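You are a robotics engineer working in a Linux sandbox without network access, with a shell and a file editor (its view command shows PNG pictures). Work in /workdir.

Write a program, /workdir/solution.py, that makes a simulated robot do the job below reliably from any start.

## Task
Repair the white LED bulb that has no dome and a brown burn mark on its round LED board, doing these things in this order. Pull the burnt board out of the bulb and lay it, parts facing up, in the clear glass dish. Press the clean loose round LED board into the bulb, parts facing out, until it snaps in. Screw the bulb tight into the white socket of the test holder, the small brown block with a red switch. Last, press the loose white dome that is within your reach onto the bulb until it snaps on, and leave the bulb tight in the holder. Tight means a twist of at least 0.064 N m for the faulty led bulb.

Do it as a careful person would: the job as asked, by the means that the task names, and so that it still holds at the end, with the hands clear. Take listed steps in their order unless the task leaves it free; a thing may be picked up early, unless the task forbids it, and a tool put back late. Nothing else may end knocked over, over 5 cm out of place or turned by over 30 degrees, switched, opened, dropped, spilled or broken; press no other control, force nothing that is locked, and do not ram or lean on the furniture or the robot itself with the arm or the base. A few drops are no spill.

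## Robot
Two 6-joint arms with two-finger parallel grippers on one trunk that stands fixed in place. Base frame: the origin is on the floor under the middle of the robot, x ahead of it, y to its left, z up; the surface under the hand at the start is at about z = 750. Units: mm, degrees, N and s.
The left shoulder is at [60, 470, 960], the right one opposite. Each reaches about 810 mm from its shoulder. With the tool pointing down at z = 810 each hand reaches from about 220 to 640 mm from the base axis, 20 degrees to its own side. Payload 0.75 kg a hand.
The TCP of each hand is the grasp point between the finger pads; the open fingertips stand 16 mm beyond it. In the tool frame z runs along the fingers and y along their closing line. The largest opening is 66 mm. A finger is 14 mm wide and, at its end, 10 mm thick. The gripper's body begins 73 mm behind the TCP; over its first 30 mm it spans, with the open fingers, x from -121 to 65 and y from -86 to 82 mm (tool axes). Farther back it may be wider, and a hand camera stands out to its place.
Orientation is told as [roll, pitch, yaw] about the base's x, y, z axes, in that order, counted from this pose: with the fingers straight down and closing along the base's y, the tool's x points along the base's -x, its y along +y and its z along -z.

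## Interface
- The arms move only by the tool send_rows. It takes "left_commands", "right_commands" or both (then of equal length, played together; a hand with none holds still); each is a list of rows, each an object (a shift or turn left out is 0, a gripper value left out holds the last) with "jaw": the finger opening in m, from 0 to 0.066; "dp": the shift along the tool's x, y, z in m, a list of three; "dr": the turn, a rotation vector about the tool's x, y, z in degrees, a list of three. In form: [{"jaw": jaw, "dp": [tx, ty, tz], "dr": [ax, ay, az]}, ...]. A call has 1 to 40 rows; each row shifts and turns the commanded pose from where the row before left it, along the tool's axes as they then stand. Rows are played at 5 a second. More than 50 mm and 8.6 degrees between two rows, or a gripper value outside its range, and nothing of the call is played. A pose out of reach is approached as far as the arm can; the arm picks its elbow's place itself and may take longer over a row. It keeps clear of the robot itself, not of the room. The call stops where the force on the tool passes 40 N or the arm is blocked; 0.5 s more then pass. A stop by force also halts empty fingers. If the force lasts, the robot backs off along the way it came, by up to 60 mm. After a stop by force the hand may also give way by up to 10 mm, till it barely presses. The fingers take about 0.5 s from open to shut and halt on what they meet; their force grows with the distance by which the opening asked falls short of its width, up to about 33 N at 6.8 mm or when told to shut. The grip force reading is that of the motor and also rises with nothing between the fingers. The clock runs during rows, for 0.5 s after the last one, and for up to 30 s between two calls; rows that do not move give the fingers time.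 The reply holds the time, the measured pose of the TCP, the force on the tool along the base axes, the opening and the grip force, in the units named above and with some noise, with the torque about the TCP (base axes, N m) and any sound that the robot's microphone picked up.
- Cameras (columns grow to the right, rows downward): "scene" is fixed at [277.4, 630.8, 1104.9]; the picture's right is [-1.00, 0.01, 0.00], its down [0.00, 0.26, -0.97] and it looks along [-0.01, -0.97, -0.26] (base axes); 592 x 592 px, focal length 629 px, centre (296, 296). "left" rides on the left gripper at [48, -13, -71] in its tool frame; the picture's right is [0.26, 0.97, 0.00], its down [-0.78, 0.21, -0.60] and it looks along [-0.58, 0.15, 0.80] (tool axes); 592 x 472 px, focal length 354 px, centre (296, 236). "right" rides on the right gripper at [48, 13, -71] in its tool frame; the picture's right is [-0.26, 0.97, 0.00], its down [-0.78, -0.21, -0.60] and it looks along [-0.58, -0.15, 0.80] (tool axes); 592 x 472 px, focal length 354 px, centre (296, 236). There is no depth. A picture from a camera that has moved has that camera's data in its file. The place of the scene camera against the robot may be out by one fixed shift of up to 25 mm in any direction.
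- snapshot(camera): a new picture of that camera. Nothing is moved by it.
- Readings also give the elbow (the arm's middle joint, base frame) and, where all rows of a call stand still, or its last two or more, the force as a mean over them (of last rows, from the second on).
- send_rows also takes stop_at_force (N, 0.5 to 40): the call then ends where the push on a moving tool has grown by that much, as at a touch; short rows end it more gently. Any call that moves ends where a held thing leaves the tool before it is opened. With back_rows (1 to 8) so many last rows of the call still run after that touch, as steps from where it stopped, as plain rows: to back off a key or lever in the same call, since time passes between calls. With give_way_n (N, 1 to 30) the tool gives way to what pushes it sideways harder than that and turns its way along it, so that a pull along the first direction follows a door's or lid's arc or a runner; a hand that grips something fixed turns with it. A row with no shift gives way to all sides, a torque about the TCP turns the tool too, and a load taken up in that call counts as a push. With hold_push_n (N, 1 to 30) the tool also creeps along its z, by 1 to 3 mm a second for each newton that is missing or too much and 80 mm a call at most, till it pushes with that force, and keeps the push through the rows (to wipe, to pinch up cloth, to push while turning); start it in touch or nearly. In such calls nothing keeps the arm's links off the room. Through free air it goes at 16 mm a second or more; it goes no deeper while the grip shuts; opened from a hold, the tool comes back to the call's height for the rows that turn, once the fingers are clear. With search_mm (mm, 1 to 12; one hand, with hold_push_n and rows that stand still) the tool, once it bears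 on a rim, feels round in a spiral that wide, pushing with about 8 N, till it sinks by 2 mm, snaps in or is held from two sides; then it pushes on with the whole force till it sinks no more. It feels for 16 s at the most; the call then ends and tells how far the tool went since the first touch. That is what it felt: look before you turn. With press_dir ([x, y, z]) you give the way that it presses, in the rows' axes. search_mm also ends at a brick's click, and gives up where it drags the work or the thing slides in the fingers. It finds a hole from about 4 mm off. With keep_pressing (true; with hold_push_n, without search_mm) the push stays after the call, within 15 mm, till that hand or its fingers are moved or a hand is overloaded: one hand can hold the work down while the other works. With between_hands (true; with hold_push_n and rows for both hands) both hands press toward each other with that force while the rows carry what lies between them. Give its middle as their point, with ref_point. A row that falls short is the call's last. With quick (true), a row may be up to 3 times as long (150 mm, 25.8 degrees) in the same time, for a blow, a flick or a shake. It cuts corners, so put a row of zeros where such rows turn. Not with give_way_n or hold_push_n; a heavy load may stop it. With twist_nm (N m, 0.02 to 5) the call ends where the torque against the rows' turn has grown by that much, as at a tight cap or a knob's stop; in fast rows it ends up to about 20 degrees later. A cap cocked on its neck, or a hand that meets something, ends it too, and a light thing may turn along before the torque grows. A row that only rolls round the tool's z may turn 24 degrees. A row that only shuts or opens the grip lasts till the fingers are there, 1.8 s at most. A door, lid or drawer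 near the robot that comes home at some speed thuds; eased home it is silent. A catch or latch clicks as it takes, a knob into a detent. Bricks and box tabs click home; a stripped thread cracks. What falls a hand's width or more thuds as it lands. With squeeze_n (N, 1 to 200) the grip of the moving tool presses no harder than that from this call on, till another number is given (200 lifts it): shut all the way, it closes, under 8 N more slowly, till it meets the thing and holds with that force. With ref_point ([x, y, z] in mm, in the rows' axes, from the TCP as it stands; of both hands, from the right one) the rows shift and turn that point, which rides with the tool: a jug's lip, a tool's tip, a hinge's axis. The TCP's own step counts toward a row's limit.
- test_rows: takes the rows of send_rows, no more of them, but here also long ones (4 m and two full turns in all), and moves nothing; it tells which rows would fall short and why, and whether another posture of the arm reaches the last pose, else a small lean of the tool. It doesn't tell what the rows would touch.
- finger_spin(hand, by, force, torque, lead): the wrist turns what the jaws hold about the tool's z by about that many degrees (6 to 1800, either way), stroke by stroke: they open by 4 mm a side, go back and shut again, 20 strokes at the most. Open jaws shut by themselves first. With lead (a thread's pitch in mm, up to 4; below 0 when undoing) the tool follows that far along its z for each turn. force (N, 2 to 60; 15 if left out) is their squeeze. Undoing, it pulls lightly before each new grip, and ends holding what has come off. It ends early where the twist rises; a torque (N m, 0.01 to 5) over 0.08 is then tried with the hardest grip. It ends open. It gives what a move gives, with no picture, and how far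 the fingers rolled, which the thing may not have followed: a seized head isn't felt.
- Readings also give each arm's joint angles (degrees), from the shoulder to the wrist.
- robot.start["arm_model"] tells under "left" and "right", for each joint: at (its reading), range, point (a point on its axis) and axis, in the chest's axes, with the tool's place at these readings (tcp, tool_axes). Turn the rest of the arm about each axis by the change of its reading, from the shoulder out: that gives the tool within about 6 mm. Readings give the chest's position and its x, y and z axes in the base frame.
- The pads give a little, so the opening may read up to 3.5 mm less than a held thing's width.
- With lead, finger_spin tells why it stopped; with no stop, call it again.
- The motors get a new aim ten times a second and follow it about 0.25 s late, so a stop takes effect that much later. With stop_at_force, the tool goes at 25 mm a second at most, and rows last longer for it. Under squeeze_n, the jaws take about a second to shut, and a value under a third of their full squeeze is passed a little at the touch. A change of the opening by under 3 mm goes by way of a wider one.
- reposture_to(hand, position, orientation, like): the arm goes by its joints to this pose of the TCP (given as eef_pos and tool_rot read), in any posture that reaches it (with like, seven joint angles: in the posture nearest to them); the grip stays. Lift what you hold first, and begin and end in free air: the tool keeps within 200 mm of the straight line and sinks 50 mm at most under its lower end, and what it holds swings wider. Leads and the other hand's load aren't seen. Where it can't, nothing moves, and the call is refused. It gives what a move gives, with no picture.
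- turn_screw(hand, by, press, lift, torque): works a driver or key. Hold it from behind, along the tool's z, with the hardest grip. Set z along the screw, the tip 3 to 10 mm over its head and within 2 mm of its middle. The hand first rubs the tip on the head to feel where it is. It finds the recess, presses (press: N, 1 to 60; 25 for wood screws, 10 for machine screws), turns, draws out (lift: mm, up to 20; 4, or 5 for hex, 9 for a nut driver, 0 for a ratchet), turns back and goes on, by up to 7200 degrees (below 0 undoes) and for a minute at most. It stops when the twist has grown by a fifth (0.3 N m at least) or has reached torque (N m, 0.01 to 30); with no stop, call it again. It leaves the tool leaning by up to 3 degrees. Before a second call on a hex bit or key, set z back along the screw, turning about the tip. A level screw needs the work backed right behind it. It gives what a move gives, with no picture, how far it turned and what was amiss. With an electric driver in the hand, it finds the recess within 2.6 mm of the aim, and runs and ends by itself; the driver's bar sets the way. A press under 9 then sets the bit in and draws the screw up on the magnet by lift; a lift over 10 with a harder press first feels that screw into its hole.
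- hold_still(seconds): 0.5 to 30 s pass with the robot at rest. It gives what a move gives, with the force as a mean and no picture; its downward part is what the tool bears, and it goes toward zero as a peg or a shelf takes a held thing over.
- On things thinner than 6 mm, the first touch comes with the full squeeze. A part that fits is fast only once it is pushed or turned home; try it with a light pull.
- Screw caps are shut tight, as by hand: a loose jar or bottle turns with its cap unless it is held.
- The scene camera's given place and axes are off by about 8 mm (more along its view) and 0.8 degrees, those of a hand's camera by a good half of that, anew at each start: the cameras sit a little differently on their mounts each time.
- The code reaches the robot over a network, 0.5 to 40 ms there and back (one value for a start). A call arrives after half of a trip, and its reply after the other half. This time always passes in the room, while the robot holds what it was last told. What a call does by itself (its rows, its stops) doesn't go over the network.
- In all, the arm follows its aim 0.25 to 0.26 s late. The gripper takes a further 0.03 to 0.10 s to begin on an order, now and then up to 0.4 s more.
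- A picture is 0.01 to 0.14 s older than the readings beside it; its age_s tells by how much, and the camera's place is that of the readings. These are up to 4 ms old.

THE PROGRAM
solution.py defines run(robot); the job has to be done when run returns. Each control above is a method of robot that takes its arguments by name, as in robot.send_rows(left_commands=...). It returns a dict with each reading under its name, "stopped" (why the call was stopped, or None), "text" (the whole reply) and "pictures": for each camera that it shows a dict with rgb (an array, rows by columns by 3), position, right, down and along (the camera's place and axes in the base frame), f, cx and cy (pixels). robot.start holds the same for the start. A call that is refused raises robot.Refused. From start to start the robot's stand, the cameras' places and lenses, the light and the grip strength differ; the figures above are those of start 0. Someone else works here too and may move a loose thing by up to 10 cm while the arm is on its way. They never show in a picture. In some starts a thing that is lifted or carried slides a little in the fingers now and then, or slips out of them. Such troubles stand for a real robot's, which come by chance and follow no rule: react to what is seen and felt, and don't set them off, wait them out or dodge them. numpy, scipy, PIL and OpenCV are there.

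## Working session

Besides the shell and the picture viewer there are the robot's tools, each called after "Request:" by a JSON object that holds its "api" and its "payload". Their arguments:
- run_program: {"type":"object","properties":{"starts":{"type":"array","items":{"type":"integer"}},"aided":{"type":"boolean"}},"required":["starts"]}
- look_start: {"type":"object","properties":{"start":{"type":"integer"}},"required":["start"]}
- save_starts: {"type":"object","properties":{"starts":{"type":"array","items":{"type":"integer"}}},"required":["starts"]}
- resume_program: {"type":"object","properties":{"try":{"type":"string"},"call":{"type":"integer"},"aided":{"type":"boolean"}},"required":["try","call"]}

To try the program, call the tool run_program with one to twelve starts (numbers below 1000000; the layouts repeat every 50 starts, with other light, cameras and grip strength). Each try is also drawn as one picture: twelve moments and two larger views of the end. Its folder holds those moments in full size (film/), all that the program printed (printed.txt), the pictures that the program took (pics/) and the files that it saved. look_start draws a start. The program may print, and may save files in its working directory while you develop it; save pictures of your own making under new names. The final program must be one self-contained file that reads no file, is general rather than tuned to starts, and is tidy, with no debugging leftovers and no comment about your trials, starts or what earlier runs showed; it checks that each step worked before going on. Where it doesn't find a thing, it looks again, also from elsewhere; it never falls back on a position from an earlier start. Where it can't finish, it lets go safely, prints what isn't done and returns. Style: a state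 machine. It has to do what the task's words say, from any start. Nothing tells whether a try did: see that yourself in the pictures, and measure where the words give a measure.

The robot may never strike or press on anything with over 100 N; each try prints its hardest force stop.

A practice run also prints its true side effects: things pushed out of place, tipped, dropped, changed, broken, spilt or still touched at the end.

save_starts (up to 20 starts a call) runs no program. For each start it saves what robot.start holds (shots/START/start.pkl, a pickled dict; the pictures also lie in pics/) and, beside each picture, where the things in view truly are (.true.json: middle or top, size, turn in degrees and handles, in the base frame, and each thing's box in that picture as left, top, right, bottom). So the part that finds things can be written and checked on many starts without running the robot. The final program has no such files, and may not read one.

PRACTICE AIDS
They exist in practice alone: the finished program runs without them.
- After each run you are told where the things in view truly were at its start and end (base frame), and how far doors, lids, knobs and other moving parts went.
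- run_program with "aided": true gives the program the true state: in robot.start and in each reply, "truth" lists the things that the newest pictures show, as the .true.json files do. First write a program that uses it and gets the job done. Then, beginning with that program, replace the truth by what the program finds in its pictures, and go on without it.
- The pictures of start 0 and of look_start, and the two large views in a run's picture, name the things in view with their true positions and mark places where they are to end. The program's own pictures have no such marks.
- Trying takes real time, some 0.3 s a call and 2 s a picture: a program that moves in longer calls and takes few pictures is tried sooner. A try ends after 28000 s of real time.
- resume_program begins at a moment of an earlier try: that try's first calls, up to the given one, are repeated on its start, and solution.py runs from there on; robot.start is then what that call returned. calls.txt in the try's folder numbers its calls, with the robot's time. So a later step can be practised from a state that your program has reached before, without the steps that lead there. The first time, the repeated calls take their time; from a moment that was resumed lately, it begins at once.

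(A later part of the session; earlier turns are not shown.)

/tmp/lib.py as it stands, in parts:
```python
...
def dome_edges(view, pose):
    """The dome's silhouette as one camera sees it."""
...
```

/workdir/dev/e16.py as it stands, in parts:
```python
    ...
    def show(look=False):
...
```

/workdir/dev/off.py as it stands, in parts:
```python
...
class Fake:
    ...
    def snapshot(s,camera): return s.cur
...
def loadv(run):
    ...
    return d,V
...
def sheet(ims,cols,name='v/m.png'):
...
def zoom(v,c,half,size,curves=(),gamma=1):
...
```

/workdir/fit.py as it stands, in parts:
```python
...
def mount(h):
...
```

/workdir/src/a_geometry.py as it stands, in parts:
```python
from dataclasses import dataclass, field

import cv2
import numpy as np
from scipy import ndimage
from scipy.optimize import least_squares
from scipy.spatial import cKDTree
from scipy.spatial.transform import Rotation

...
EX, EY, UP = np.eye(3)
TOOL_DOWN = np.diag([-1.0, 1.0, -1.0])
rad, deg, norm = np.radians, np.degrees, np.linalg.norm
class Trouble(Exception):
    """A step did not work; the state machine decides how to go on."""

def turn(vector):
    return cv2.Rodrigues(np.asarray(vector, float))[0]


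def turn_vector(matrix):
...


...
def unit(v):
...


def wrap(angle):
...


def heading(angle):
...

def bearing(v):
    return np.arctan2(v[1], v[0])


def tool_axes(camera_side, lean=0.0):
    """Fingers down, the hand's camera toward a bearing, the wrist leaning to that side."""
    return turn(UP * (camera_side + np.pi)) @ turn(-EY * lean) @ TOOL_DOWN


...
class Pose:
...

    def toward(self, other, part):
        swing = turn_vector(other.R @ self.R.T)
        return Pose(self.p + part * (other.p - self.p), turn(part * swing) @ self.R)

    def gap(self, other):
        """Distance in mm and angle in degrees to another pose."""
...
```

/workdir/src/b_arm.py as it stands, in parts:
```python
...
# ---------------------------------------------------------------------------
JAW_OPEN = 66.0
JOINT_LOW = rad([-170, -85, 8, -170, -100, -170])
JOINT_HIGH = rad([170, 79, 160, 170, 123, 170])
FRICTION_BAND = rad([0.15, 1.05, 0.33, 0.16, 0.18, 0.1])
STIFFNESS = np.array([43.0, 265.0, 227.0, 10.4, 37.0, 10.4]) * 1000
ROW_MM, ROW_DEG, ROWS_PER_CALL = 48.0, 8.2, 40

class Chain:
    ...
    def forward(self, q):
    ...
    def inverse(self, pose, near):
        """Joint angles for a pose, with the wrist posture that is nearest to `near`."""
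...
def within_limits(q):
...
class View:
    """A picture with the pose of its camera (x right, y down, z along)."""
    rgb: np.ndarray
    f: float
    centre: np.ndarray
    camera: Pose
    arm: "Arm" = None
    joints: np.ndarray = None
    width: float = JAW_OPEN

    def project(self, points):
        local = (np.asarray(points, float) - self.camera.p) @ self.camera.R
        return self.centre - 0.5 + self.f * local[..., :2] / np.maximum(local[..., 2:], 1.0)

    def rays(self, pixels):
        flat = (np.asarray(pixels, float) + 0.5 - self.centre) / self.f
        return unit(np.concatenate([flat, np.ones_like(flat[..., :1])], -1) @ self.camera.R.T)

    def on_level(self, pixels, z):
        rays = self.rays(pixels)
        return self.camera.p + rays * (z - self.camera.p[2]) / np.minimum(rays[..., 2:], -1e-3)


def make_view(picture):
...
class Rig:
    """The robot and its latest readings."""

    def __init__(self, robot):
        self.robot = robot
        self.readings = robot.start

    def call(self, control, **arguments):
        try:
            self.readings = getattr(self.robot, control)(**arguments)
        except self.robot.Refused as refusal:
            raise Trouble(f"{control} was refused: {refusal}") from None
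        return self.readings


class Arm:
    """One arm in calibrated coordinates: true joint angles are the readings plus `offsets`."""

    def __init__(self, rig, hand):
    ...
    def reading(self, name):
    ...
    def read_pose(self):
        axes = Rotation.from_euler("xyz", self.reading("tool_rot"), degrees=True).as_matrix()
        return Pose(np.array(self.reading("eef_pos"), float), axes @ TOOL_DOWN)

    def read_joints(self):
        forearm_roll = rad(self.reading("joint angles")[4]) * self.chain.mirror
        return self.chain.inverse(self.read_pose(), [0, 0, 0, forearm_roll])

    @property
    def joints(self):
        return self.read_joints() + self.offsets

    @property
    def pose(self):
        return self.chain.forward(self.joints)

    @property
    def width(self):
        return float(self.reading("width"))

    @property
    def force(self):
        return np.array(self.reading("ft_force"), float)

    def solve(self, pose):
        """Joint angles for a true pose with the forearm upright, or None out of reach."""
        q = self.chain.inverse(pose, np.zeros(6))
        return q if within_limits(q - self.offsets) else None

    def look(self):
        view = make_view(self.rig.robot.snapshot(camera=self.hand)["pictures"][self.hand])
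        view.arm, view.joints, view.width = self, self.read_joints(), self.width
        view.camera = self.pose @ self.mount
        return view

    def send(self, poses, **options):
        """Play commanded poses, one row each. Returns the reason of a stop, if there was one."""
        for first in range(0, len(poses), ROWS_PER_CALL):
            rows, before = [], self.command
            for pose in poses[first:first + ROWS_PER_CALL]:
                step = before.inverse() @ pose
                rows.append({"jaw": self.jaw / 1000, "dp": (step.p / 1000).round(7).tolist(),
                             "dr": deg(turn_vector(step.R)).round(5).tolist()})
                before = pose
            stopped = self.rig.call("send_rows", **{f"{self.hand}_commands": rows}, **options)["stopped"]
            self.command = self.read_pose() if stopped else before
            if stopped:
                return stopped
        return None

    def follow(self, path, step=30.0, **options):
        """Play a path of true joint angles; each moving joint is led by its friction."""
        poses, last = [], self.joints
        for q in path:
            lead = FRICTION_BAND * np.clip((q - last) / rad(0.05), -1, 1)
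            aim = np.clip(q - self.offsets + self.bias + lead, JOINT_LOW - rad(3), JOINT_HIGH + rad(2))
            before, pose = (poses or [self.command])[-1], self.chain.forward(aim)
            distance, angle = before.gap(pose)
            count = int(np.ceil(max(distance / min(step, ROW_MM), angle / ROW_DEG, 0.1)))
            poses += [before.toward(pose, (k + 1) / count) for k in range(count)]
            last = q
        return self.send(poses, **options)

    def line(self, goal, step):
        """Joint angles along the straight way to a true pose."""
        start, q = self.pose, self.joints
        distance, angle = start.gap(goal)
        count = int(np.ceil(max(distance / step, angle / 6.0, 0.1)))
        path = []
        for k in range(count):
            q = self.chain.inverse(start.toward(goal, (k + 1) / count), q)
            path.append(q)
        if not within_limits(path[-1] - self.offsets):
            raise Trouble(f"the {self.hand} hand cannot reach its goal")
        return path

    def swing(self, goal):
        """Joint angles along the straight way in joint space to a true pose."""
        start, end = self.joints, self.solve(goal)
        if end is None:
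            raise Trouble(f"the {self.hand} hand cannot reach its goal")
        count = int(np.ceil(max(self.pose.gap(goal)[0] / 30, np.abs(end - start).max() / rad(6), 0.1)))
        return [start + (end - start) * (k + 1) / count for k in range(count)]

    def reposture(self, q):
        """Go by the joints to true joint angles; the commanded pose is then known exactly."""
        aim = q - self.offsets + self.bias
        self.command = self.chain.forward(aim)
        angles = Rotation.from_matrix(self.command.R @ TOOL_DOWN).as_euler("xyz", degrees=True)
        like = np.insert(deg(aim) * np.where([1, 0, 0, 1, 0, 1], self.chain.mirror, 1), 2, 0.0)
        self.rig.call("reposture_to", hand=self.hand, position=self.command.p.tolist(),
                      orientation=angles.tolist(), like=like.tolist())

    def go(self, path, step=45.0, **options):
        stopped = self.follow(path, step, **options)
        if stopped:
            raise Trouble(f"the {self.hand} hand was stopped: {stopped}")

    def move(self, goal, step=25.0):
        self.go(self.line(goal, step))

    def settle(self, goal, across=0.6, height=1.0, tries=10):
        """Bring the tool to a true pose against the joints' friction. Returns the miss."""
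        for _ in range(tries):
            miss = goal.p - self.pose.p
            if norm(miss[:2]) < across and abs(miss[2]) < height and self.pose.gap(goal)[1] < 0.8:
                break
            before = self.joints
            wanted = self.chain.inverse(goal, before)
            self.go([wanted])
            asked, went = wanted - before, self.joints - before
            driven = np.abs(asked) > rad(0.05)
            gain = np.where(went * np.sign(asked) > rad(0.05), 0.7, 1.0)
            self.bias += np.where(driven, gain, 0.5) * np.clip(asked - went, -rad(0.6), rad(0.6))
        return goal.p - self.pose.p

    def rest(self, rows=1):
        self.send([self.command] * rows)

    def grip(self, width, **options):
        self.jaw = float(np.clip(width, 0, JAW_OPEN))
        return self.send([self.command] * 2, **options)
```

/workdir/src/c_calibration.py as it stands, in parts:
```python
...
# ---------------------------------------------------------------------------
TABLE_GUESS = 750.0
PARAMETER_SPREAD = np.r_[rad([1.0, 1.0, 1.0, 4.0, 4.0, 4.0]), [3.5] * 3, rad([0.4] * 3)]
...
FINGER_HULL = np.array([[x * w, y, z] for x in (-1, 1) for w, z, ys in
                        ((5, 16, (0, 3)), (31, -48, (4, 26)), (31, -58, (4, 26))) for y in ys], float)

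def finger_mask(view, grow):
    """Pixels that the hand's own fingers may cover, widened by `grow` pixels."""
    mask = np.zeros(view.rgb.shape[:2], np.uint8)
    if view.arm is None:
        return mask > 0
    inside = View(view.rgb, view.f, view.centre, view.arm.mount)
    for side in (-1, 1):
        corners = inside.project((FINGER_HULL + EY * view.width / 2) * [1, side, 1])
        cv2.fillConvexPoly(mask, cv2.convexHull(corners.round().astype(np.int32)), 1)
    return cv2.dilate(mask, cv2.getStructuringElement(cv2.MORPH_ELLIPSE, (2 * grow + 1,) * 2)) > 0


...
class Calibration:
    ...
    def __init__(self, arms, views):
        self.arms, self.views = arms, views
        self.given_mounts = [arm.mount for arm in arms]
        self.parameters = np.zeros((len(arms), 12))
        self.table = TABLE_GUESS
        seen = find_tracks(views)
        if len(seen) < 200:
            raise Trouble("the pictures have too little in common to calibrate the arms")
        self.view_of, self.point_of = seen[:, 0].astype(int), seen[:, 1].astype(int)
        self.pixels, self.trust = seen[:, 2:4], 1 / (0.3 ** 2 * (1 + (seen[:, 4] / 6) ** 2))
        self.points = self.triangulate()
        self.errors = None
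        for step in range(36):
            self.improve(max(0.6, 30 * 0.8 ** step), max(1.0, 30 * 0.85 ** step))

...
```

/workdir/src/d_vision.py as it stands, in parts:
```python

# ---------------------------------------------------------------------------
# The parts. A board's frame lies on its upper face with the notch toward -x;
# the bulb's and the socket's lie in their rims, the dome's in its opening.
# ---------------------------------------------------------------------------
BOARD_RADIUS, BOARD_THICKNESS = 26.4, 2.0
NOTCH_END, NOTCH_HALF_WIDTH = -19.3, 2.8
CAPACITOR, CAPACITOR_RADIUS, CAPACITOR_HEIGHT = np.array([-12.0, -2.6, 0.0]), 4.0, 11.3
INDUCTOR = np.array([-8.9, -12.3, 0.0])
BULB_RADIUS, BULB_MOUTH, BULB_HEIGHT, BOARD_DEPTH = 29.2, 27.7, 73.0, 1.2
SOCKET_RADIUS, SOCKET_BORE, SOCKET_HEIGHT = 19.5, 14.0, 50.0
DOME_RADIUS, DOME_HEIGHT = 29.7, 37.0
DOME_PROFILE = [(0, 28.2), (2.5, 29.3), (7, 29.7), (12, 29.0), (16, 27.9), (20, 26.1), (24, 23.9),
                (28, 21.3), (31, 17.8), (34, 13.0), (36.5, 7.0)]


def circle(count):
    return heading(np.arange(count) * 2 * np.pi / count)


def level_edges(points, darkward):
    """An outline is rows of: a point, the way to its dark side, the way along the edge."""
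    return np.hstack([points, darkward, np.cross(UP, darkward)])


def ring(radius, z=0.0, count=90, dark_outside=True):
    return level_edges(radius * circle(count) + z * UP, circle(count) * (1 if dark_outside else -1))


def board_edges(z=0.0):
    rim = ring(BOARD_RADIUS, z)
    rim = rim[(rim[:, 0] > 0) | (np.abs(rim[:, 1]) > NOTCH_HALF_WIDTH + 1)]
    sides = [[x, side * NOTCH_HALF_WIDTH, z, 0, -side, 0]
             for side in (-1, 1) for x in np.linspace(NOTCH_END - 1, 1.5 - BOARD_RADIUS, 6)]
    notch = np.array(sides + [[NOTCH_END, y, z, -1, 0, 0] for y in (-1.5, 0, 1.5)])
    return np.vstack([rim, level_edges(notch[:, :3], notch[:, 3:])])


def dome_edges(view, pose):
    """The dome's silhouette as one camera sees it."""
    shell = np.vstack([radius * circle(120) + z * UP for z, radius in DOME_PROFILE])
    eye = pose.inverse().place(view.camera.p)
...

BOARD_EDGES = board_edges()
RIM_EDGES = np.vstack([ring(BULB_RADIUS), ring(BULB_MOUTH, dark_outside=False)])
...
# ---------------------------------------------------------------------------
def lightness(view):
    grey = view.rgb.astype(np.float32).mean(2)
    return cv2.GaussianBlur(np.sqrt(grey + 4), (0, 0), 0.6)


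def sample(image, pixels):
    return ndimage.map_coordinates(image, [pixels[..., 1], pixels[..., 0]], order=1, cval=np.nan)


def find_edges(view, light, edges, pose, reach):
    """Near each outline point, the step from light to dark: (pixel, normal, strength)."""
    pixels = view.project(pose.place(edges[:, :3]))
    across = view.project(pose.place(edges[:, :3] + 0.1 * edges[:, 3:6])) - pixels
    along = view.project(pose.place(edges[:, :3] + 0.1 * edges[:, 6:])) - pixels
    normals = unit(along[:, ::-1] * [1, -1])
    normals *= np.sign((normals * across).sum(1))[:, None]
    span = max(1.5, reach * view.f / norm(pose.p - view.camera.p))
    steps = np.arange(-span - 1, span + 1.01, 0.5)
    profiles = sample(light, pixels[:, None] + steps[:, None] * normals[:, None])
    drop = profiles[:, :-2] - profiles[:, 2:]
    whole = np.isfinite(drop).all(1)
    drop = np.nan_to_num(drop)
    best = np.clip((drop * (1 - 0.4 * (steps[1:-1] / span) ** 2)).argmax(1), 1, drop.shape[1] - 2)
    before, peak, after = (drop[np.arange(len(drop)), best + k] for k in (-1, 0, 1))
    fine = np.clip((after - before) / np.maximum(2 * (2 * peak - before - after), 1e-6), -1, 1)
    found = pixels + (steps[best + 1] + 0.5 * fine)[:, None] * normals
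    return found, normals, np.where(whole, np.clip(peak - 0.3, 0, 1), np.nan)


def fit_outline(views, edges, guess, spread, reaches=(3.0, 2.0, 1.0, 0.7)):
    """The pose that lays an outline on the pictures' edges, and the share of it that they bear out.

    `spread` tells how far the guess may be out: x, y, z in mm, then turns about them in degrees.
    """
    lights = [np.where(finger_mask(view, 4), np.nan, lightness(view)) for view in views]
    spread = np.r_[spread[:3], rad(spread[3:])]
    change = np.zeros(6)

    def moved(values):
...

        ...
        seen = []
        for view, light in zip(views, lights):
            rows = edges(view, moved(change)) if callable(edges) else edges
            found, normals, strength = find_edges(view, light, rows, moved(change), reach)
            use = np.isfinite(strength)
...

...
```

```bash
cd /workdir; cp -r src src_old; python3 - <<'EOF'
s=open('src/b_arm.py').read()
s=s.replace('''JAW_OPEN = 66.0
''','''JAW_OPEN = 66.0
FINGERTIP = np.array([3.45, 0.0, 16.0])
''')
s=s.replace('''STIFFNESS = np.array([43.0, 265.0, 227.0, 10.4, 37.0, 10.4]) * 1000
''','')
s=s.replace('''    width: float = JAW_OPEN

    def project''','''    width: float = JAW_OPEN
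    cover: np.ndarray = None

    def project''')
s=s.replace('''
    def on_level(self, pixels, z):
        rays = self.rays(pixels)
        return self.camera.p + rays * (z - self.camera.p[2]) / np.minimum(rays[..., 2:], -1e-3)
''','')
s=s.replace('''    """The robot and its latest readings."""

    def __init__(self, robot):
        self.robot = robot
        self.readings = robot.start
''','''    """The robot, its latest readings and all that it has heard."""

    def __init__(self, robot):
        self.robot = robot
        self.readings = robot.start
        self.sounds = []
''')
s=s.replace('''from None
        return self.readings
''','''from None
        self.sounds += [line for line in self.readings["text"].splitlines() if line.startswith("heard")]
        return self.readings

    def heard(self, sound, since):
        return any(sound in line for line in self.sounds[since:])
''')
i=s.index('    @property\n    def force')
s=s[:i]+'''    @property
    def twist(self):
        """The torque about the fingers' axis in N m, against a clockwise turn."""
        return -float(np.dot(self.reading("moment"), self.read_pose().R[:, 2]))

    def solve(self, pose):
        """Joint angles for a true pose with the forearm upright, or None out of reach."""
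        q = self.chain.inverse(pose, np.zeros(6))
        return q if within_limits(q - self.offsets) else None

    def viewpoint(self, target, axes, distance, slope):
        """The tool's pose that shows a point at (right, down) slopes from the camera's axis."""
        sight = axes @ self.mount.R @ unit(np.r_[slope, 1.0])
        return Pose(target - distance * sight - axes @ self.mount.p, axes)

    def look(self):
        view = make_view(self.rig.robot.snapshot(camera=self.hand)["pictures"][self.hand])
        view.arm, view.joints, view.width = self, self.read_joints(), self.width
        view.camera = self.pose @ self.mount
        return view

    def aim(self, q, before):
        """The readings to ask for so as to get to true joint angles against sag and friction."""
        lead = FRICTION_BAND * np.clip((q - before) / rad(0.05), -1, 1)
        return np.clip(q - self.offsets + self.bias + lead, JOINT_LOW - rad(3), JOINT_HIGH + rad(2))

    def learn(self, before, wanted):
        """Take in how far a move through free air fell short."""
        asked, went = wanted - before, self.joints - before
        stuck = (np.abs(asked) > rad(0.05)) & (went * np.sign(asked) < rad(0.05))
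        self.bias += np.where(stuck, 1.0, 0.6) * np.clip(asked - went, -rad(0.6), rad(0.6))

    def send(self, poses, **options):
        """Play commanded poses, one row each."""
        for first in range(0, len(poses), ROWS_PER_CALL):
            rows = []
            for pose in poses[first:first + ROWS_PER_CALL]:
                step = self.command.inverse() @ pose
                rows.append({"jaw": self.jaw / 1000, "dp": (step.p / 1000).round(7).tolist(),
                             "dr": deg(turn_vector(step.R)).round(5).tolist()})
                self.command = pose
            self.call("send_rows", **{f"{self.hand}_commands": rows}, **options)

    def call(self, control, **arguments):
        stopped = self.rig.call(control, **arguments)["stopped"]
        if stopped:
            self.command = self.read_pose()
            raise Stopped(f"the {self.hand} hand was {stopped}")

    def follow(self, path):
        """Play a path of true joint angles."""
        poses, last = [], self.joints
        for q in path:
            before, pose = (poses or [self.command])[-1], self.chain.forward(self.aim(q, last))
            distance, angle = before.gap(pose)
            count = int(np.ceil(max(distance / ROW_MM, angle / ROW_DEG, 0.1)))
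            poses += [before.toward(pose, (k + 1) / count) for k in range(count)]
            last = q
        self.send(poses)

    def move(self, goal, step=10.0):
        """Go straight to a true pose by `step` mm a row."""
        start, q = self.pose, self.joints
        distance, angle = start.gap(goal)
        count = int(np.ceil(max(distance / step, angle / 6.0, 0.1)))
        path = []
        for k in range(count):
            q = self.chain.inverse(start.toward(goal, (k + 1) / count), q)
            path.append(q)
        if not within_limits(q - self.offsets):
            raise Trouble(f"the {self.hand} hand cannot reach its goal")
        self.follow(path)

    def swing(self, q):
        """Go by the joints to true joint angles, through free air."""
        start = self.joints
        count = int(np.ceil(max(np.abs(q - start).max() / rad(100), 0.1)))
        for k in range(count):
            before, wanted = self.joints, start + (q - start) * (k + 1) / count
            aim = self.aim(wanted, before)
            pose = self.chain.forward(aim)
            angles = Rotation.from_matrix(pose.R @ TOOL_DOWN).as_euler("xyz", degrees=True)
            like = np.insert(deg(aim) * np.where([1, 0, 0, 1, 0, 1], self.chain.mirror, 1), 2, 0.0)
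            self.call("reposture_to", hand=self.hand, position=pose.p.tolist(),
                      orientation=angles.tolist(), like=like.tolist())
            self.command = pose
        self.learn(before, q)

    def settle(self, goal, across=0.6, height=1.0, tries=12):
        """Bring the tool to a true pose in free air, against the joints' friction."""
        for _ in range(tries):
            miss = goal.p - self.pose.p
            if norm(miss[:2]) < across and abs(miss[2]) < height and self.pose.gap(goal)[1] < 0.8:
                return
            before = self.joints
            wanted = self.chain.inverse(goal, before)
            self.follow([wanted])
            self.learn(before, wanted)
        if self.pose.gap(goal)[0] > 3 + 2 * height:
            raise Trouble(f"the {self.hand} hand does not get to its goal")

    def roll(self, degrees, step, **options):
        """Turn clockwise about the fingers' axis."""
        count = int(np.ceil(abs(degrees) / step))
        self.send([self.command @ Pose(np.zeros(3), turn(UP * rad(degrees) * (k + 1) / count))
                   for k in range(count)], **options)

    def rest(self):
        self.send([self.command])

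    def grip(self, width, squeeze=200):
        self.jaw = width
        self.send([self.command] * 2, squeeze_n=squeeze)
'''
open('src/b_arm.py','w').write(s)
s=open('src/a_geometry.py').read()
s=s.replace('''def turn(vector):''','''class Stopped(Trouble):
    """The robot ended a move early."""


def turn(vector):''').replace('from dataclasses import dataclass, field\n','from dataclasses import dataclass, field\nfrom enum import Enum\nfrom itertools import product\n').replace('from scipy.optimize import least_squares\nfrom scipy.spatial import cKDTree\n','')
s=s.replace('''def bearing(v):''','''def circle(count):
    return heading(np.arange(count) * 2 * np.pi / count)


def bearing(v):''')
s=s.replace('''    """Fingers down, the hand's camera toward a bearing, the wrist leaning to that side."""
    return turn(UP * (camera_side + np.pi)) @ turn(-EY * lean) @ TOOL_DOWN''','''    """Fingers down, the hand's camera toward a bearing, the wrist leaning to that side (degrees)."""
    return turn(UP * rad(camera_side + 180)) @ turn(-EY * rad(lean)) @ TOOL_DOWN''')
s=s.replace('''    def toward(self''','''    def spun(self, degrees):
        """Turned about its own z."""
        return Pose(self.p, self.R @ turn(UP * rad(degrees)))

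    def toward(self''')
s=s.rstrip()+'''

    @property
    def yaw(self):
        return deg(bearing(self.R[:, 0]))
'''
open('src/a_geometry.py','w').write(s)
s=open('src/c_calibration.py').read()
s=s.replace('''def finger_mask(view, grow):
    """Pixels that the hand's own fingers may cover, widened by `grow` pixels."""
    mask = np.zeros(view.rgb.shape[:2], np.uint8)
    if view.arm is None:
        return mask > 0
    inside = View(view.rgb, view.f, view.centre, view.arm.mount)
    for side in (-1, 1):
        corners = inside.project((FINGER_HULL + EY * view.width / 2) * [1, side, 1])
        cv2.fillConvexPoly(mask, cv2.convexHull(corners.round().astype(np.int32)), 1)
''','''def finger_mask(view, grow):
    """Pixels that the hand's fingers and their load may cover, widened by `grow` pixels."""
    mask = np.zeros(view.rgb.shape[:2], np.uint8)
    inside = View(view.rgb, view.f, view.centre, view.arm.mount)
    hulls = [(FINGER_HULL + EY * view.width / 2) * [1, side, 1] for side in (-1, 1)]
    for hull in hulls + ([] if view.cover is None else [view.cover]):
        cv2.fillConvexPoly(mask, cv2.convexHull(inside.project(hull).round().astype(np.int32)), 1)
''').replace('TABLE_GUESS','BENCH_GUESS').replace('self.table','self.bench')
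open('src/c_calibration.py','w').write(s)

s=open('src/d_vision.py').read()
s=s.replace('''def circle(count):
    return heading(np.arange(count) * 2 * np.pi / count)


''','')
i=s.index('BOARD_EDGES = board_edges()'); j=s.index('# ---------------------------------------------------------------------------\n# Fitting')
s=s[:i]+'''@dataclass(frozen=True, eq=False)
class Part:
    name: str
    level: float        # height of its frame when it stands on the bench
    rings: list         # (radius, z) of its round edges; the radius is negative where the inside is dark
    edges: object       # its outline, or a function of the view that gives it
    balls: np.ndarray   # (x, y, z, radius) of balls that enclose it
    face: float = None  # z of its LED board, if it shows one
    burnt: bool = None


def ball_ring(count, radius, z, size):
    return np.c_[radius * circle(count) + z * UP, np.full(count, size)]


RIM_EDGES = np.vstack([ring(BULB_RADIUS), ring(BULB_MOUTH, dark_outside=False)])
BULB_BALLS = np.array([[0, 0, -59, 14], [0, 0, -38, 20], [0, 0, -12, 31.5]])
BOARD_BALLS = np.vstack([ball_ring(6, 18, 0, 10), [0, 0, 0, 13]])
BULB = Part("bulb", BULB_HEIGHT, [(BULB_RADIUS, 0)], np.vstack([RIM_EDGES, board_edges(-BOARD_DEPTH)]),
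            BULB_BALLS, -BOARD_DEPTH)
BURNT_BOARD, CLEAN_BOARD = (Part(name, BOARD_THICKNESS, [(BOARD_RADIUS, 0)], board_edges(), BOARD_BALLS, 0.0, burnt)
                            for name, burnt in (("burnt board", True), ("clean board", False)))
DISH = Part("glass dish", 0.0, [(44.5, 24)], None, ball_ring(12, 36, 14, 12))
DOME = Part("dome", 0.0, [(30.5, 8)], dome_edges, np.vstack([ball_ring(6, 19, 10, 12), [0, 0, 15, 23]]))
SOCKET = Part("socket", SOCKET_HEIGHT, [(-SOCKET_BORE, 0), (SOCKET_RADIUS, 0), (28, -19)],
              np.vstack([ring(SOCKET_BORE, dark_outside=False), ring(SOCKET_RADIUS, count=45)]),
              np.array([[0, 0, -20, 29]]))


'''+s[j:]
s=s.replace('''def lightness(view):
    grey = view.rgb.astype(np.float32).mean(2)
    return cv2.GaussianBlur(np.sqrt(grey + 4), (0, 0), 0.6)
''','''def lightness(view):
    """The picture on a scale with even noise; not a number where the hand hides it."""
    if view.light is None:
        light = cv2.GaussianBlur(np.sqrt(view.rgb.astype(np.float32).mean(2) + 4), (0, 0), 0.6)
        view.light = np.where(finger_mask(view, 4), np.nan, light)
    return view.light
''')
s=s.replace('def find_edges(view, light, edges, pose, reach):','def find_edges(view, edges, pose, reach):').replace('sample(light, pixels[:, None]','sample(lightness(view), pixels[:, None]')
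s=s.replace('''    lights = [np.where(finger_mask(view, 4), np.nan, lightness(view)) for view in views]
''','').replace('for view, light in zip(views, lights):','for view in views:').replace('find_edges(view, light, rows','find_edges(view, rows')
s+='''

# ---------------------------------------------------------------------------
# Finding the parts
# ---------------------------------------------------------------------------
CELL = 2.0
SEARCH_CORNER, SEARCH_CELLS = np.array([150.0, -450.0, 0.0]), (290, 440)
DARK_SPOTS = np.array([CAPACITOR + 2 * UP, CAPACITOR + 5 * UP, INDUCTOR + 2 * UP,
                       [-4, 8.5, 1], [-2.3, -7.5, 1], [-22.5, 0, 0], BURN_SPOT])
PLAIN_SPOTS = np.vstack([radius * circle(24) for radius in (14, 18, 22)])
STANDING = np.array([3, 3, 0.5, 0.01, 0.01, 3])


def ring_evidence(view, radius, z, faint):
    """Over the search area: how well a level ring's edge shows at each place, and how much of it is in view."""
    lens = np.array([[view.f, 0, view.centre[0] - 0.5], [0, view.f, view.centre[1] - 0.5], [0, 0, 1]])
    plane = lens @ view.camera.R.T @ np.c_[CELL * EX, CELL * EY, SEARCH_CORNER + z * UP - view.camera.p]
    top = cv2.warpPerspective(cv2.GaussianBlur(lightness(view), (0, 0), 0.8), plane, SEARCH_CELLS,
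                              flags=cv2.INTER_LINEAR | cv2.WARP_INVERSE_MAP, borderValue=np.nan)
    rows, columns = np.ogrid[:top.shape[0], :top.shape[1]]
    top[plane[2, 0] * columns + plane[2, 1] * rows + plane[2, 2] < 20] = np.nan
    slopes = np.array(np.gradient(top))
    steepness = np.hypot(*slopes)
    slopes /= (steepness + 0.1) * (1 + steepness ** 2 if faint else 1)
    reach = int(abs(radius) / CELL) + 3
    offsets = CELL * np.mgrid[-reach:reach + 1, -reach:reach + 1]
    distance = np.maximum(np.hypot(*offsets), 1)
    band = np.exp(-0.5 * ((distance - abs(radius)) / 1.3) ** 2)

    def gather(image, weights):
        return cv2.filter2D(np.nan_to_num(image).astype(np.float32), -1, weights * band / band.sum(),
                            borderType=cv2.BORDER_CONSTANT)

    inward = -np.sign(radius) * sum(gather(slope, offset / distance) for slope, offset in zip(slopes, offsets))
    return inward, gather(np.isfinite(steepness), 1.0)


def candidates(part, views, z, count=4):
    """The likeliest places of a part whose frame lies at height z, as (place, score)."""
    total, weight = 0.0, 0.2
    for view in views:
        shown, seen = np.mean([ring_evidence(view, radius, z + height, part is DISH)
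                               for radius, height in part.rings], 0)
        total, weight = total + shown * seen ** 2, weight + seen ** 3
    score = total / weight
    rows, columns = np.mgrid[:score.shape[0], :score.shape[1]]
    for _ in range(count):
        row, column = np.unravel_index(score.argmax(), score.shape)
        near = np.hypot(rows - row, columns - column) < 7
        peak = near * np.maximum(score - 0.85 * score.max(), 0) + 1e-12 * near
        middle = np.array([np.average(columns, weights=peak), np.average(rows, weights=peak), 0])
        yield SEARCH_CORNER + CELL * middle + z * UP, score.max()
        score[near] = -1


def nearest_views(views, place, count=3):
    """The closest of the pictures that show most of what lies around a place."""
    def shows(view):
        ahead = (place - view.camera.p) @ view.camera.R[:, 2] > 40
        return ahead and np.isfinite(sample(lightness(view), view.project(place + 25 * circle(16)))).mean() > 0.65

    return sorted(filter(shows, views), key=lambda view: norm(view.camera.p - place))[:count]


def board_turn(view, face):
    """By how many degrees a board's dark parts are turned from a pose, and how plainly they show."""
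    light = lightness(view) ** 2
    plain = sample(light, view.project(face.place(PLAIN_SPOTS)))
    if np.isfinite(plain).mean() < 0.3:
        return 0.0, 0.0
    turns = np.arange(-180, 180, 3)
    spots = sample(light, view.project([face.spun(angle).place(DARK_SPOTS) for angle in turns]))
    dark = np.nan_to_num(1 - np.minimum(spots / np.nanpercentile(plain, 70), 1), nan=0.15).mean(1)
    best = turns[dark.argmax()]
    return best, dark.max() - dark[np.abs(wrap(rad(turns - best))) > rad(25)].max()


def is_burnt(view, face):
    red, _, blue = view.rgb.astype(np.float32).transpose(2, 0, 1)
    warmth = (red - blue) / (red + blue + 10)
    around, plain = (sample(warmth, view.project(face.place(spots)))
                     for spots in (BURN_SPOT + 3.5 * circle(16), PLAIN_SPOTS))
    return np.nanmean(np.r_[around, 0]) - np.nanmedian(plain) > 0.035


def recognise(part, views, guess, spread=STANDING):
    """The exact pose of a part that lies near a guess, or None if the pictures show something else."""
    views = nearest_views(views, guess.p)
    if not views:
        return None
    pose, support = fit_outline(views, part.edges, guess, spread)
    if part.face is not None:
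        face = pose @ Pose(part.face * UP)
        angle, plainness = max((board_turn(view, face) for view in views), key=lambda found: found[1])
        if plainness < 0.1:
            return None
        pose, support = fit_outline(views, part.edges, pose.spun(angle), spread, (2.0, 1.0, 0.7))
        if part.burnt not in (None, any(is_burnt(view, pose) for view in views)):
            return None
    return pose if support > 0.6 else None


def detect(part, views, z, spread=STANDING):
    """The pose of an upright part whose frame lies at height z, or None."""
    for place, score in candidates(part, views, z):
        if part is DISH:
            return Pose(place) if score > 0.28 else None
        pose = recognise(part, views, Pose(place), spread) if score > 0.2 else None
        if pose:
            return pose
    return None


def track(part, view, expected):
    """The pose of a held part, which may have slid or swung between the fingers, and its support."""
    spread = np.array([2, 2, 2, 4, 4, 4])
    best = fit_outline([view], part.edges, expected, spread)
    if best[1] < 0.75:
        tool = view.camera @ view.arm.mount.inverse()
        for swing, x, z in product((0, -8, 8, -16, 16), (0, -4, 4), (0, -4, 4, 8)):
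            moved = tool @ Pose(FINGERTIP + [x, 0, z], turn(EY * rad(swing))) @ Pose(-FINGERTIP)
            found = fit_outline([view], part.edges, moved @ tool.inverse() @ expected, spread)
            if found[1] > best[1] + 0.05:
                best = found
    return best
'''
s=s.replace('INDUCTOR = np.array([-8.9, -12.3, 0.0])\n','INDUCTOR, BURN_SPOT = np.array([-8.9, -12.3, 0.0]), np.array([-7.0, 17.0, 0.0])\n')
open('src/d_vision.py','w').write(s)
s=open('src/b_arm.py').read()
s=s.replace("    cover: np.ndarray = None\n","    cover: np.ndarray = None\n    light: np.ndarray = None\n")
open('src/b_arm.py','w').write(s)
EOF
cat > t.py <<'EOF'
import sys; sys.path.insert(0,'dev')
from off import *
N={'faulty led bulb':BULB,'new led board':CLEAN_BOARD,'bulb diffuser':DOME,'glass dish':DISH,'bulb test holder':SOCKET,'faulty led board':BURNT_BOARD}
for s in range(6,14):
    d,V=loadv(f'024_start{s}'); T=d['T']; t=time.time(); o=[]
    for n,p in N.items():
        c=np.array(T[n]['centre'][:2])+([0,30] if 'holder' in n else 0)
        P=detect(p,V,d['table']+p.level); o.append(f"{p.name} "+('None' if P is None else f"{(P.p[:2]-c).round(1)} {P.yaw:.0f}"))
    print(s,' | '.join(o),round(time.time()-t,1))
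EOF
python3 t.py
```

```text
6 bulb [0.7 0.4] 1 | clean board [0.1 0.1] -1 | dome [ 1.5 -0.2] -2 | glass dish [0.1 0.7] 0 | socket [ 1.6 -0.8] 4 | burnt board None 19.5
7 bulb [-2.2 -2.6] -0 | clean board [-3.5 -3.5] -1 | dome [-2.4 -2.3] -6 | glass dish [-2.3 -3.3] 0 | socket [-1.4 -2.8] 0 | burnt board None 18.9
8 bulb [-3.7  0.9] 0 | clean board [-3.5  1.4] 0 | dome None | glass dish [-2.6  1. ] 0 | socket [-3.5  2.8] -5 | burnt board None 19.3
9 bulb [3.2 0.7] -0 | clean board [3.1 0.8] 0 | dome [2.8 0.5] 5 | glass dish [3.5 1.2] 0 | socket [2.8 0.5] 0 | burnt board None 18.9
10 bulb [-3.9  1.1] 0 | clean board [-3.   1.9] 0 | dome [-4.7  1. ] 4 | glass dish [-2.1  2. ] 0 | socket [-5.2  3. ] -3 | burnt board None 18.8
11 bulb [7.6 0.2] 0 | clean board [ 7.5 -0.3] -1 | dome [6.9 0.4] -4 | glass dish [7.8 0.2] 0 | socket [7.2 0.9] -7 | burnt board None 18.9
12 bulb [-2.3  1.9] 0 | clean board [-2.3  1.7] 0 | dome [-2.5  1.2] 3 | glass dish [-1.2  2.6] 0 | socket [-3.4  3.1] 0 | burnt board None 18.7
13 bulb [0.2 4.4] 0 | clean board [0.9 4.4] 0 | dome [-0.9  3.9] -2 | glass dish [2.3 4.8] 0 | socket [-1.6  6.3] -1 | burnt board None 18.9
```

```bash
cd /workdir; cat > t.py <<'EOF'
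import sys; sys.path.insert(0,'dev')
from off import *
import cProfile,pstats
d,V=loadv('024_start8'); T=d['T']
pr=cProfile.Profile(); pr.enable()
C=list(candidates(DOME,V,d['table'])); pr.disable(); pstats.Stats(pr).sort_stats('tottime').print_stats(6)
print(C)
vs=nearest_views(V,C[0][0]); print(len(vs))
P,s=fit_outline(vs,DOME.edges,Pose(C[0][0]),STANDING); print(P.p,s)
for v in vs: print(fit_outline([v],DOME.edges,Pose(C[0][0]),STANDING)[1])
sheet([zoom(v,P.p,70,400,[P.place(dome_edges(v,P)[:,:3])]) for v in vs],3)
EOF
python3 t.py | grep -v '^$'
```

```text
         4228 function calls in 2.491 seconds
   Ordered by: internal time
   List reduced from 80 to 6 due to restriction <6>
   ncalls  tottime  percall  cumtime  percall filename:lineno(function)
       60    2.071    0.035    2.071    0.035 {filter2D}
      132    0.125    0.001    0.125    0.001 {method 'reduce' of 'numpy.ufunc' objects}
        5    0.102    0.020    2.491    0.498 /tmp/lib.py:723(candidates)
       20    0.038    0.002    2.356    0.118 /tmp/lib.py:699(ring_evidence)
       40    0.027    0.001    0.027    0.001 {GaussianBlur}
       20    0.016    0.001    0.016    0.001 {warpPerspective}
[(array([306.94, 121.08, 750.15]), np.float64(0.8326723783693212)), (array([ 475.86, -124.87,  750.15]), np.float64(0.46496342331913104)), (array([529.74, 265.86, 750.15]), np.float64(0.42598659273298134)), (array([ 482.81, -418.95,  750.15]), np.float64(0.41080512268073055))]
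3
[306.12 121.69 750.86] 0.5789473684210527
0.5714285714285714
0.6956521739130435
0.6891891891891891
```

View /workdir/v/m.png

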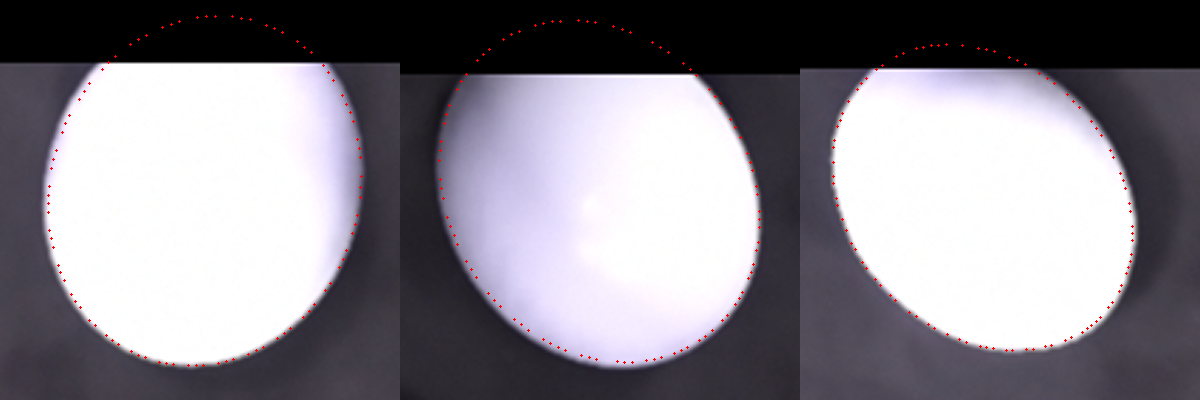

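```bash
cd /workdir; python3 - <<'EOF'
s=open('src/d_vision.py').read()
s=s.replace('''    def gather(image, weights):
        return cv2.filter2D(np.nan_to_num(image).astype(np.float32), -1, weights * band / band.sum(),
                            borderType=cv2.BORDER_CONSTANT)
''','''    def gather(image, weights):
        return cv2.matchTemplate(np.pad(np.nan_to_num(image).astype(np.float32), reach),
                                 (weights * band / band.sum()).astype(np.float32), cv2.TM_CCORR)
''')
i=s.index('    spread = np.r_[spread[:3], rad(spread[3:])]'); j=s.index('\n\n# ---------------------------------------------------------------------------\n# Finding the parts')
s=s[:i]+'''    spread = np.r_[spread[:3], rad(spread[3:]), [BLOOM] * len(views)]
    change = np.zeros(len(spread))

    def moved(values):
        return Pose(guess.p + values[:3], turn(values[3:6]) @ guess.R)

    for reach in reaches:
        seen = []
        for view in views:
            rows = edges(view, moved(change)) if callable(edges) else edges
            found, normals, strength = find_edges(view, rows, moved(change), reach)
            use = np.isfinite(strength)
            seen.append((view, rows[use, :3], found[use], normals[use], strength[use]))
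        strength = np.concatenate([entry[4] for entry in seen])
        if len(strength) < 15:
            return guess, 0.0

        def misses(values):
            pose = moved(values)
            return np.concatenate([((view.project(pose.place(points)) - found) * normals).sum(1) + bloom
                                   for (view, points, found, normals, _), bloom in zip(seen, values[6:])])

        for _ in range(5):
            miss = misses(change)
            slope = np.stack([misses(change + 1e-4 * e) - miss for e in np.eye(len(change))], 1) / 1e-4
            weight = strength / (1 + (miss / (0.7 * reach)) ** 2) ** 2 / EDGE_NOISE ** 2
            normal = slope.T @ (weight[:, None] * slope) + np.diag(spread ** -2)
            change -= np.linalg.solve(normal, slope.T @ (weight * miss) + change / spread ** 2)
    return moved(change), float(np.mean((strength > 0.2) & (np.abs(misses(change)) < 1.2)))
'''+s[j:]
s=s.replace('''def lightness(view):''','''EDGE_NOISE, BLOOM = 1.5, 0.5  # pixels; bright things look a little larger than they are


def lightness(view):''')
s=s.replace('STANDING = np.array([3, 3, 0.5, 0.01, 0.01, 3])','STANDING = np.array([3, 3, 0.5, 0.01, 0.01, 2])')
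open('src/d_vision.py','w').write(s)
EOF
cat > t.py <<'EOF'
import sys; sys.path.insert(0,'dev')
from off import *
N={'faulty led bulb':BULB,'new led board':CLEAN_BOARD,'bulb diffuser':DOME,'glass dish':DISH,'bulb test holder':SOCKET,'faulty led board':BURNT_BOARD}
for s in range(6,14):
    d,V=loadv(f'024_start{s}'); T=d['T']; t=time.time(); o=[]
    for n,p in N.items():
        c=np.array(T[n]['centre'][:2])+([0,30] if 'holder' in n else 0)
        P=detect(p,V,d['table']+p.level); o.append(f"{p.name[-5:]} "+('None' if P is None else f"{(P.p[:2]-c).round(1)} {P.yaw:.0f} "+(f"{fit_outline(nearest_views(V,P.p),p.edges,P,STANDING)[1]:.2f}" if p is not DISH else '')))
    print(s,' | '.join(o),round(time.time()-t,1))
EOF
python3 t.py
```

```text
6 bulb [0.7 0.5] -6 0.85 | board [0.1 0.3] -0 1.00 | dome [ 1.7 -0.2] -0 0.93 |  dish [0.1 0.7] 0  | ocket [ 1.6 -0.8] -0 0.92 | board None 3.4
7 bulb [-2.2 -2.8] -0 0.89 | board [-3.  -3.5] -0 1.00 | dome [-2.3 -2.3] 0 0.97 |  dish [-2.3 -3.3] 0  | ocket [-1.6 -2.8] -0 0.94 | board None 3.5
8 bulb [-3.7  0.9] -1 1.00 | board None | dome [-3.7  1.4] -0 0.89 |  dish [-2.6  1. ] 0  | ocket [-3.6  2.7] 0 0.86 | board None 3.3
9 bulb [3.3 0.7] -0 0.91 | board [3.3 1. ] 0 1.00 | dome [3.  0.5] -0 0.99 |  dish [3.5 1.2] 0  | ocket [2.6 0.4] -0 0.93 | board None 3.5
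10 bulb [-3.9  1.1] 0 0.92 | board [-3.3  1.6] -0 1.00 | dome [-4.6  1. ] 0 0.98 |  dish [-2.1  2. ] 0  | ocket [-5.1  3. ] -0 0.93 | board None 3.5
11 bulb [7.6 0.3] 0 0.87 | board [ 7. -0.] -0 0.92 | dome [7.1 0.1] 0 0.92 |  dish [7.8 0.2] 0  | ocket [6.9 0.8] 0 0.94 | board None 3.4
12 bulb [-2.3  2. ] -1 1.00 | board [-2.3  1.9] 1 0.99 | dome [-2.5  1.7] 0 0.99 |  dish [-1.2  2.6] 0  | ocket [-3.4  3.1] -0 0.94 | board None 3.4
13 bulb [0.3 4.5] 0 0.92 | board [0.9 4.4] -0 1.00 | dome [-0.9  4.1] -0 0.89 |  dish [2.3 4.8] 0  | ocket [-1.8  6.2] -0 0.92 | board None 3.7
```

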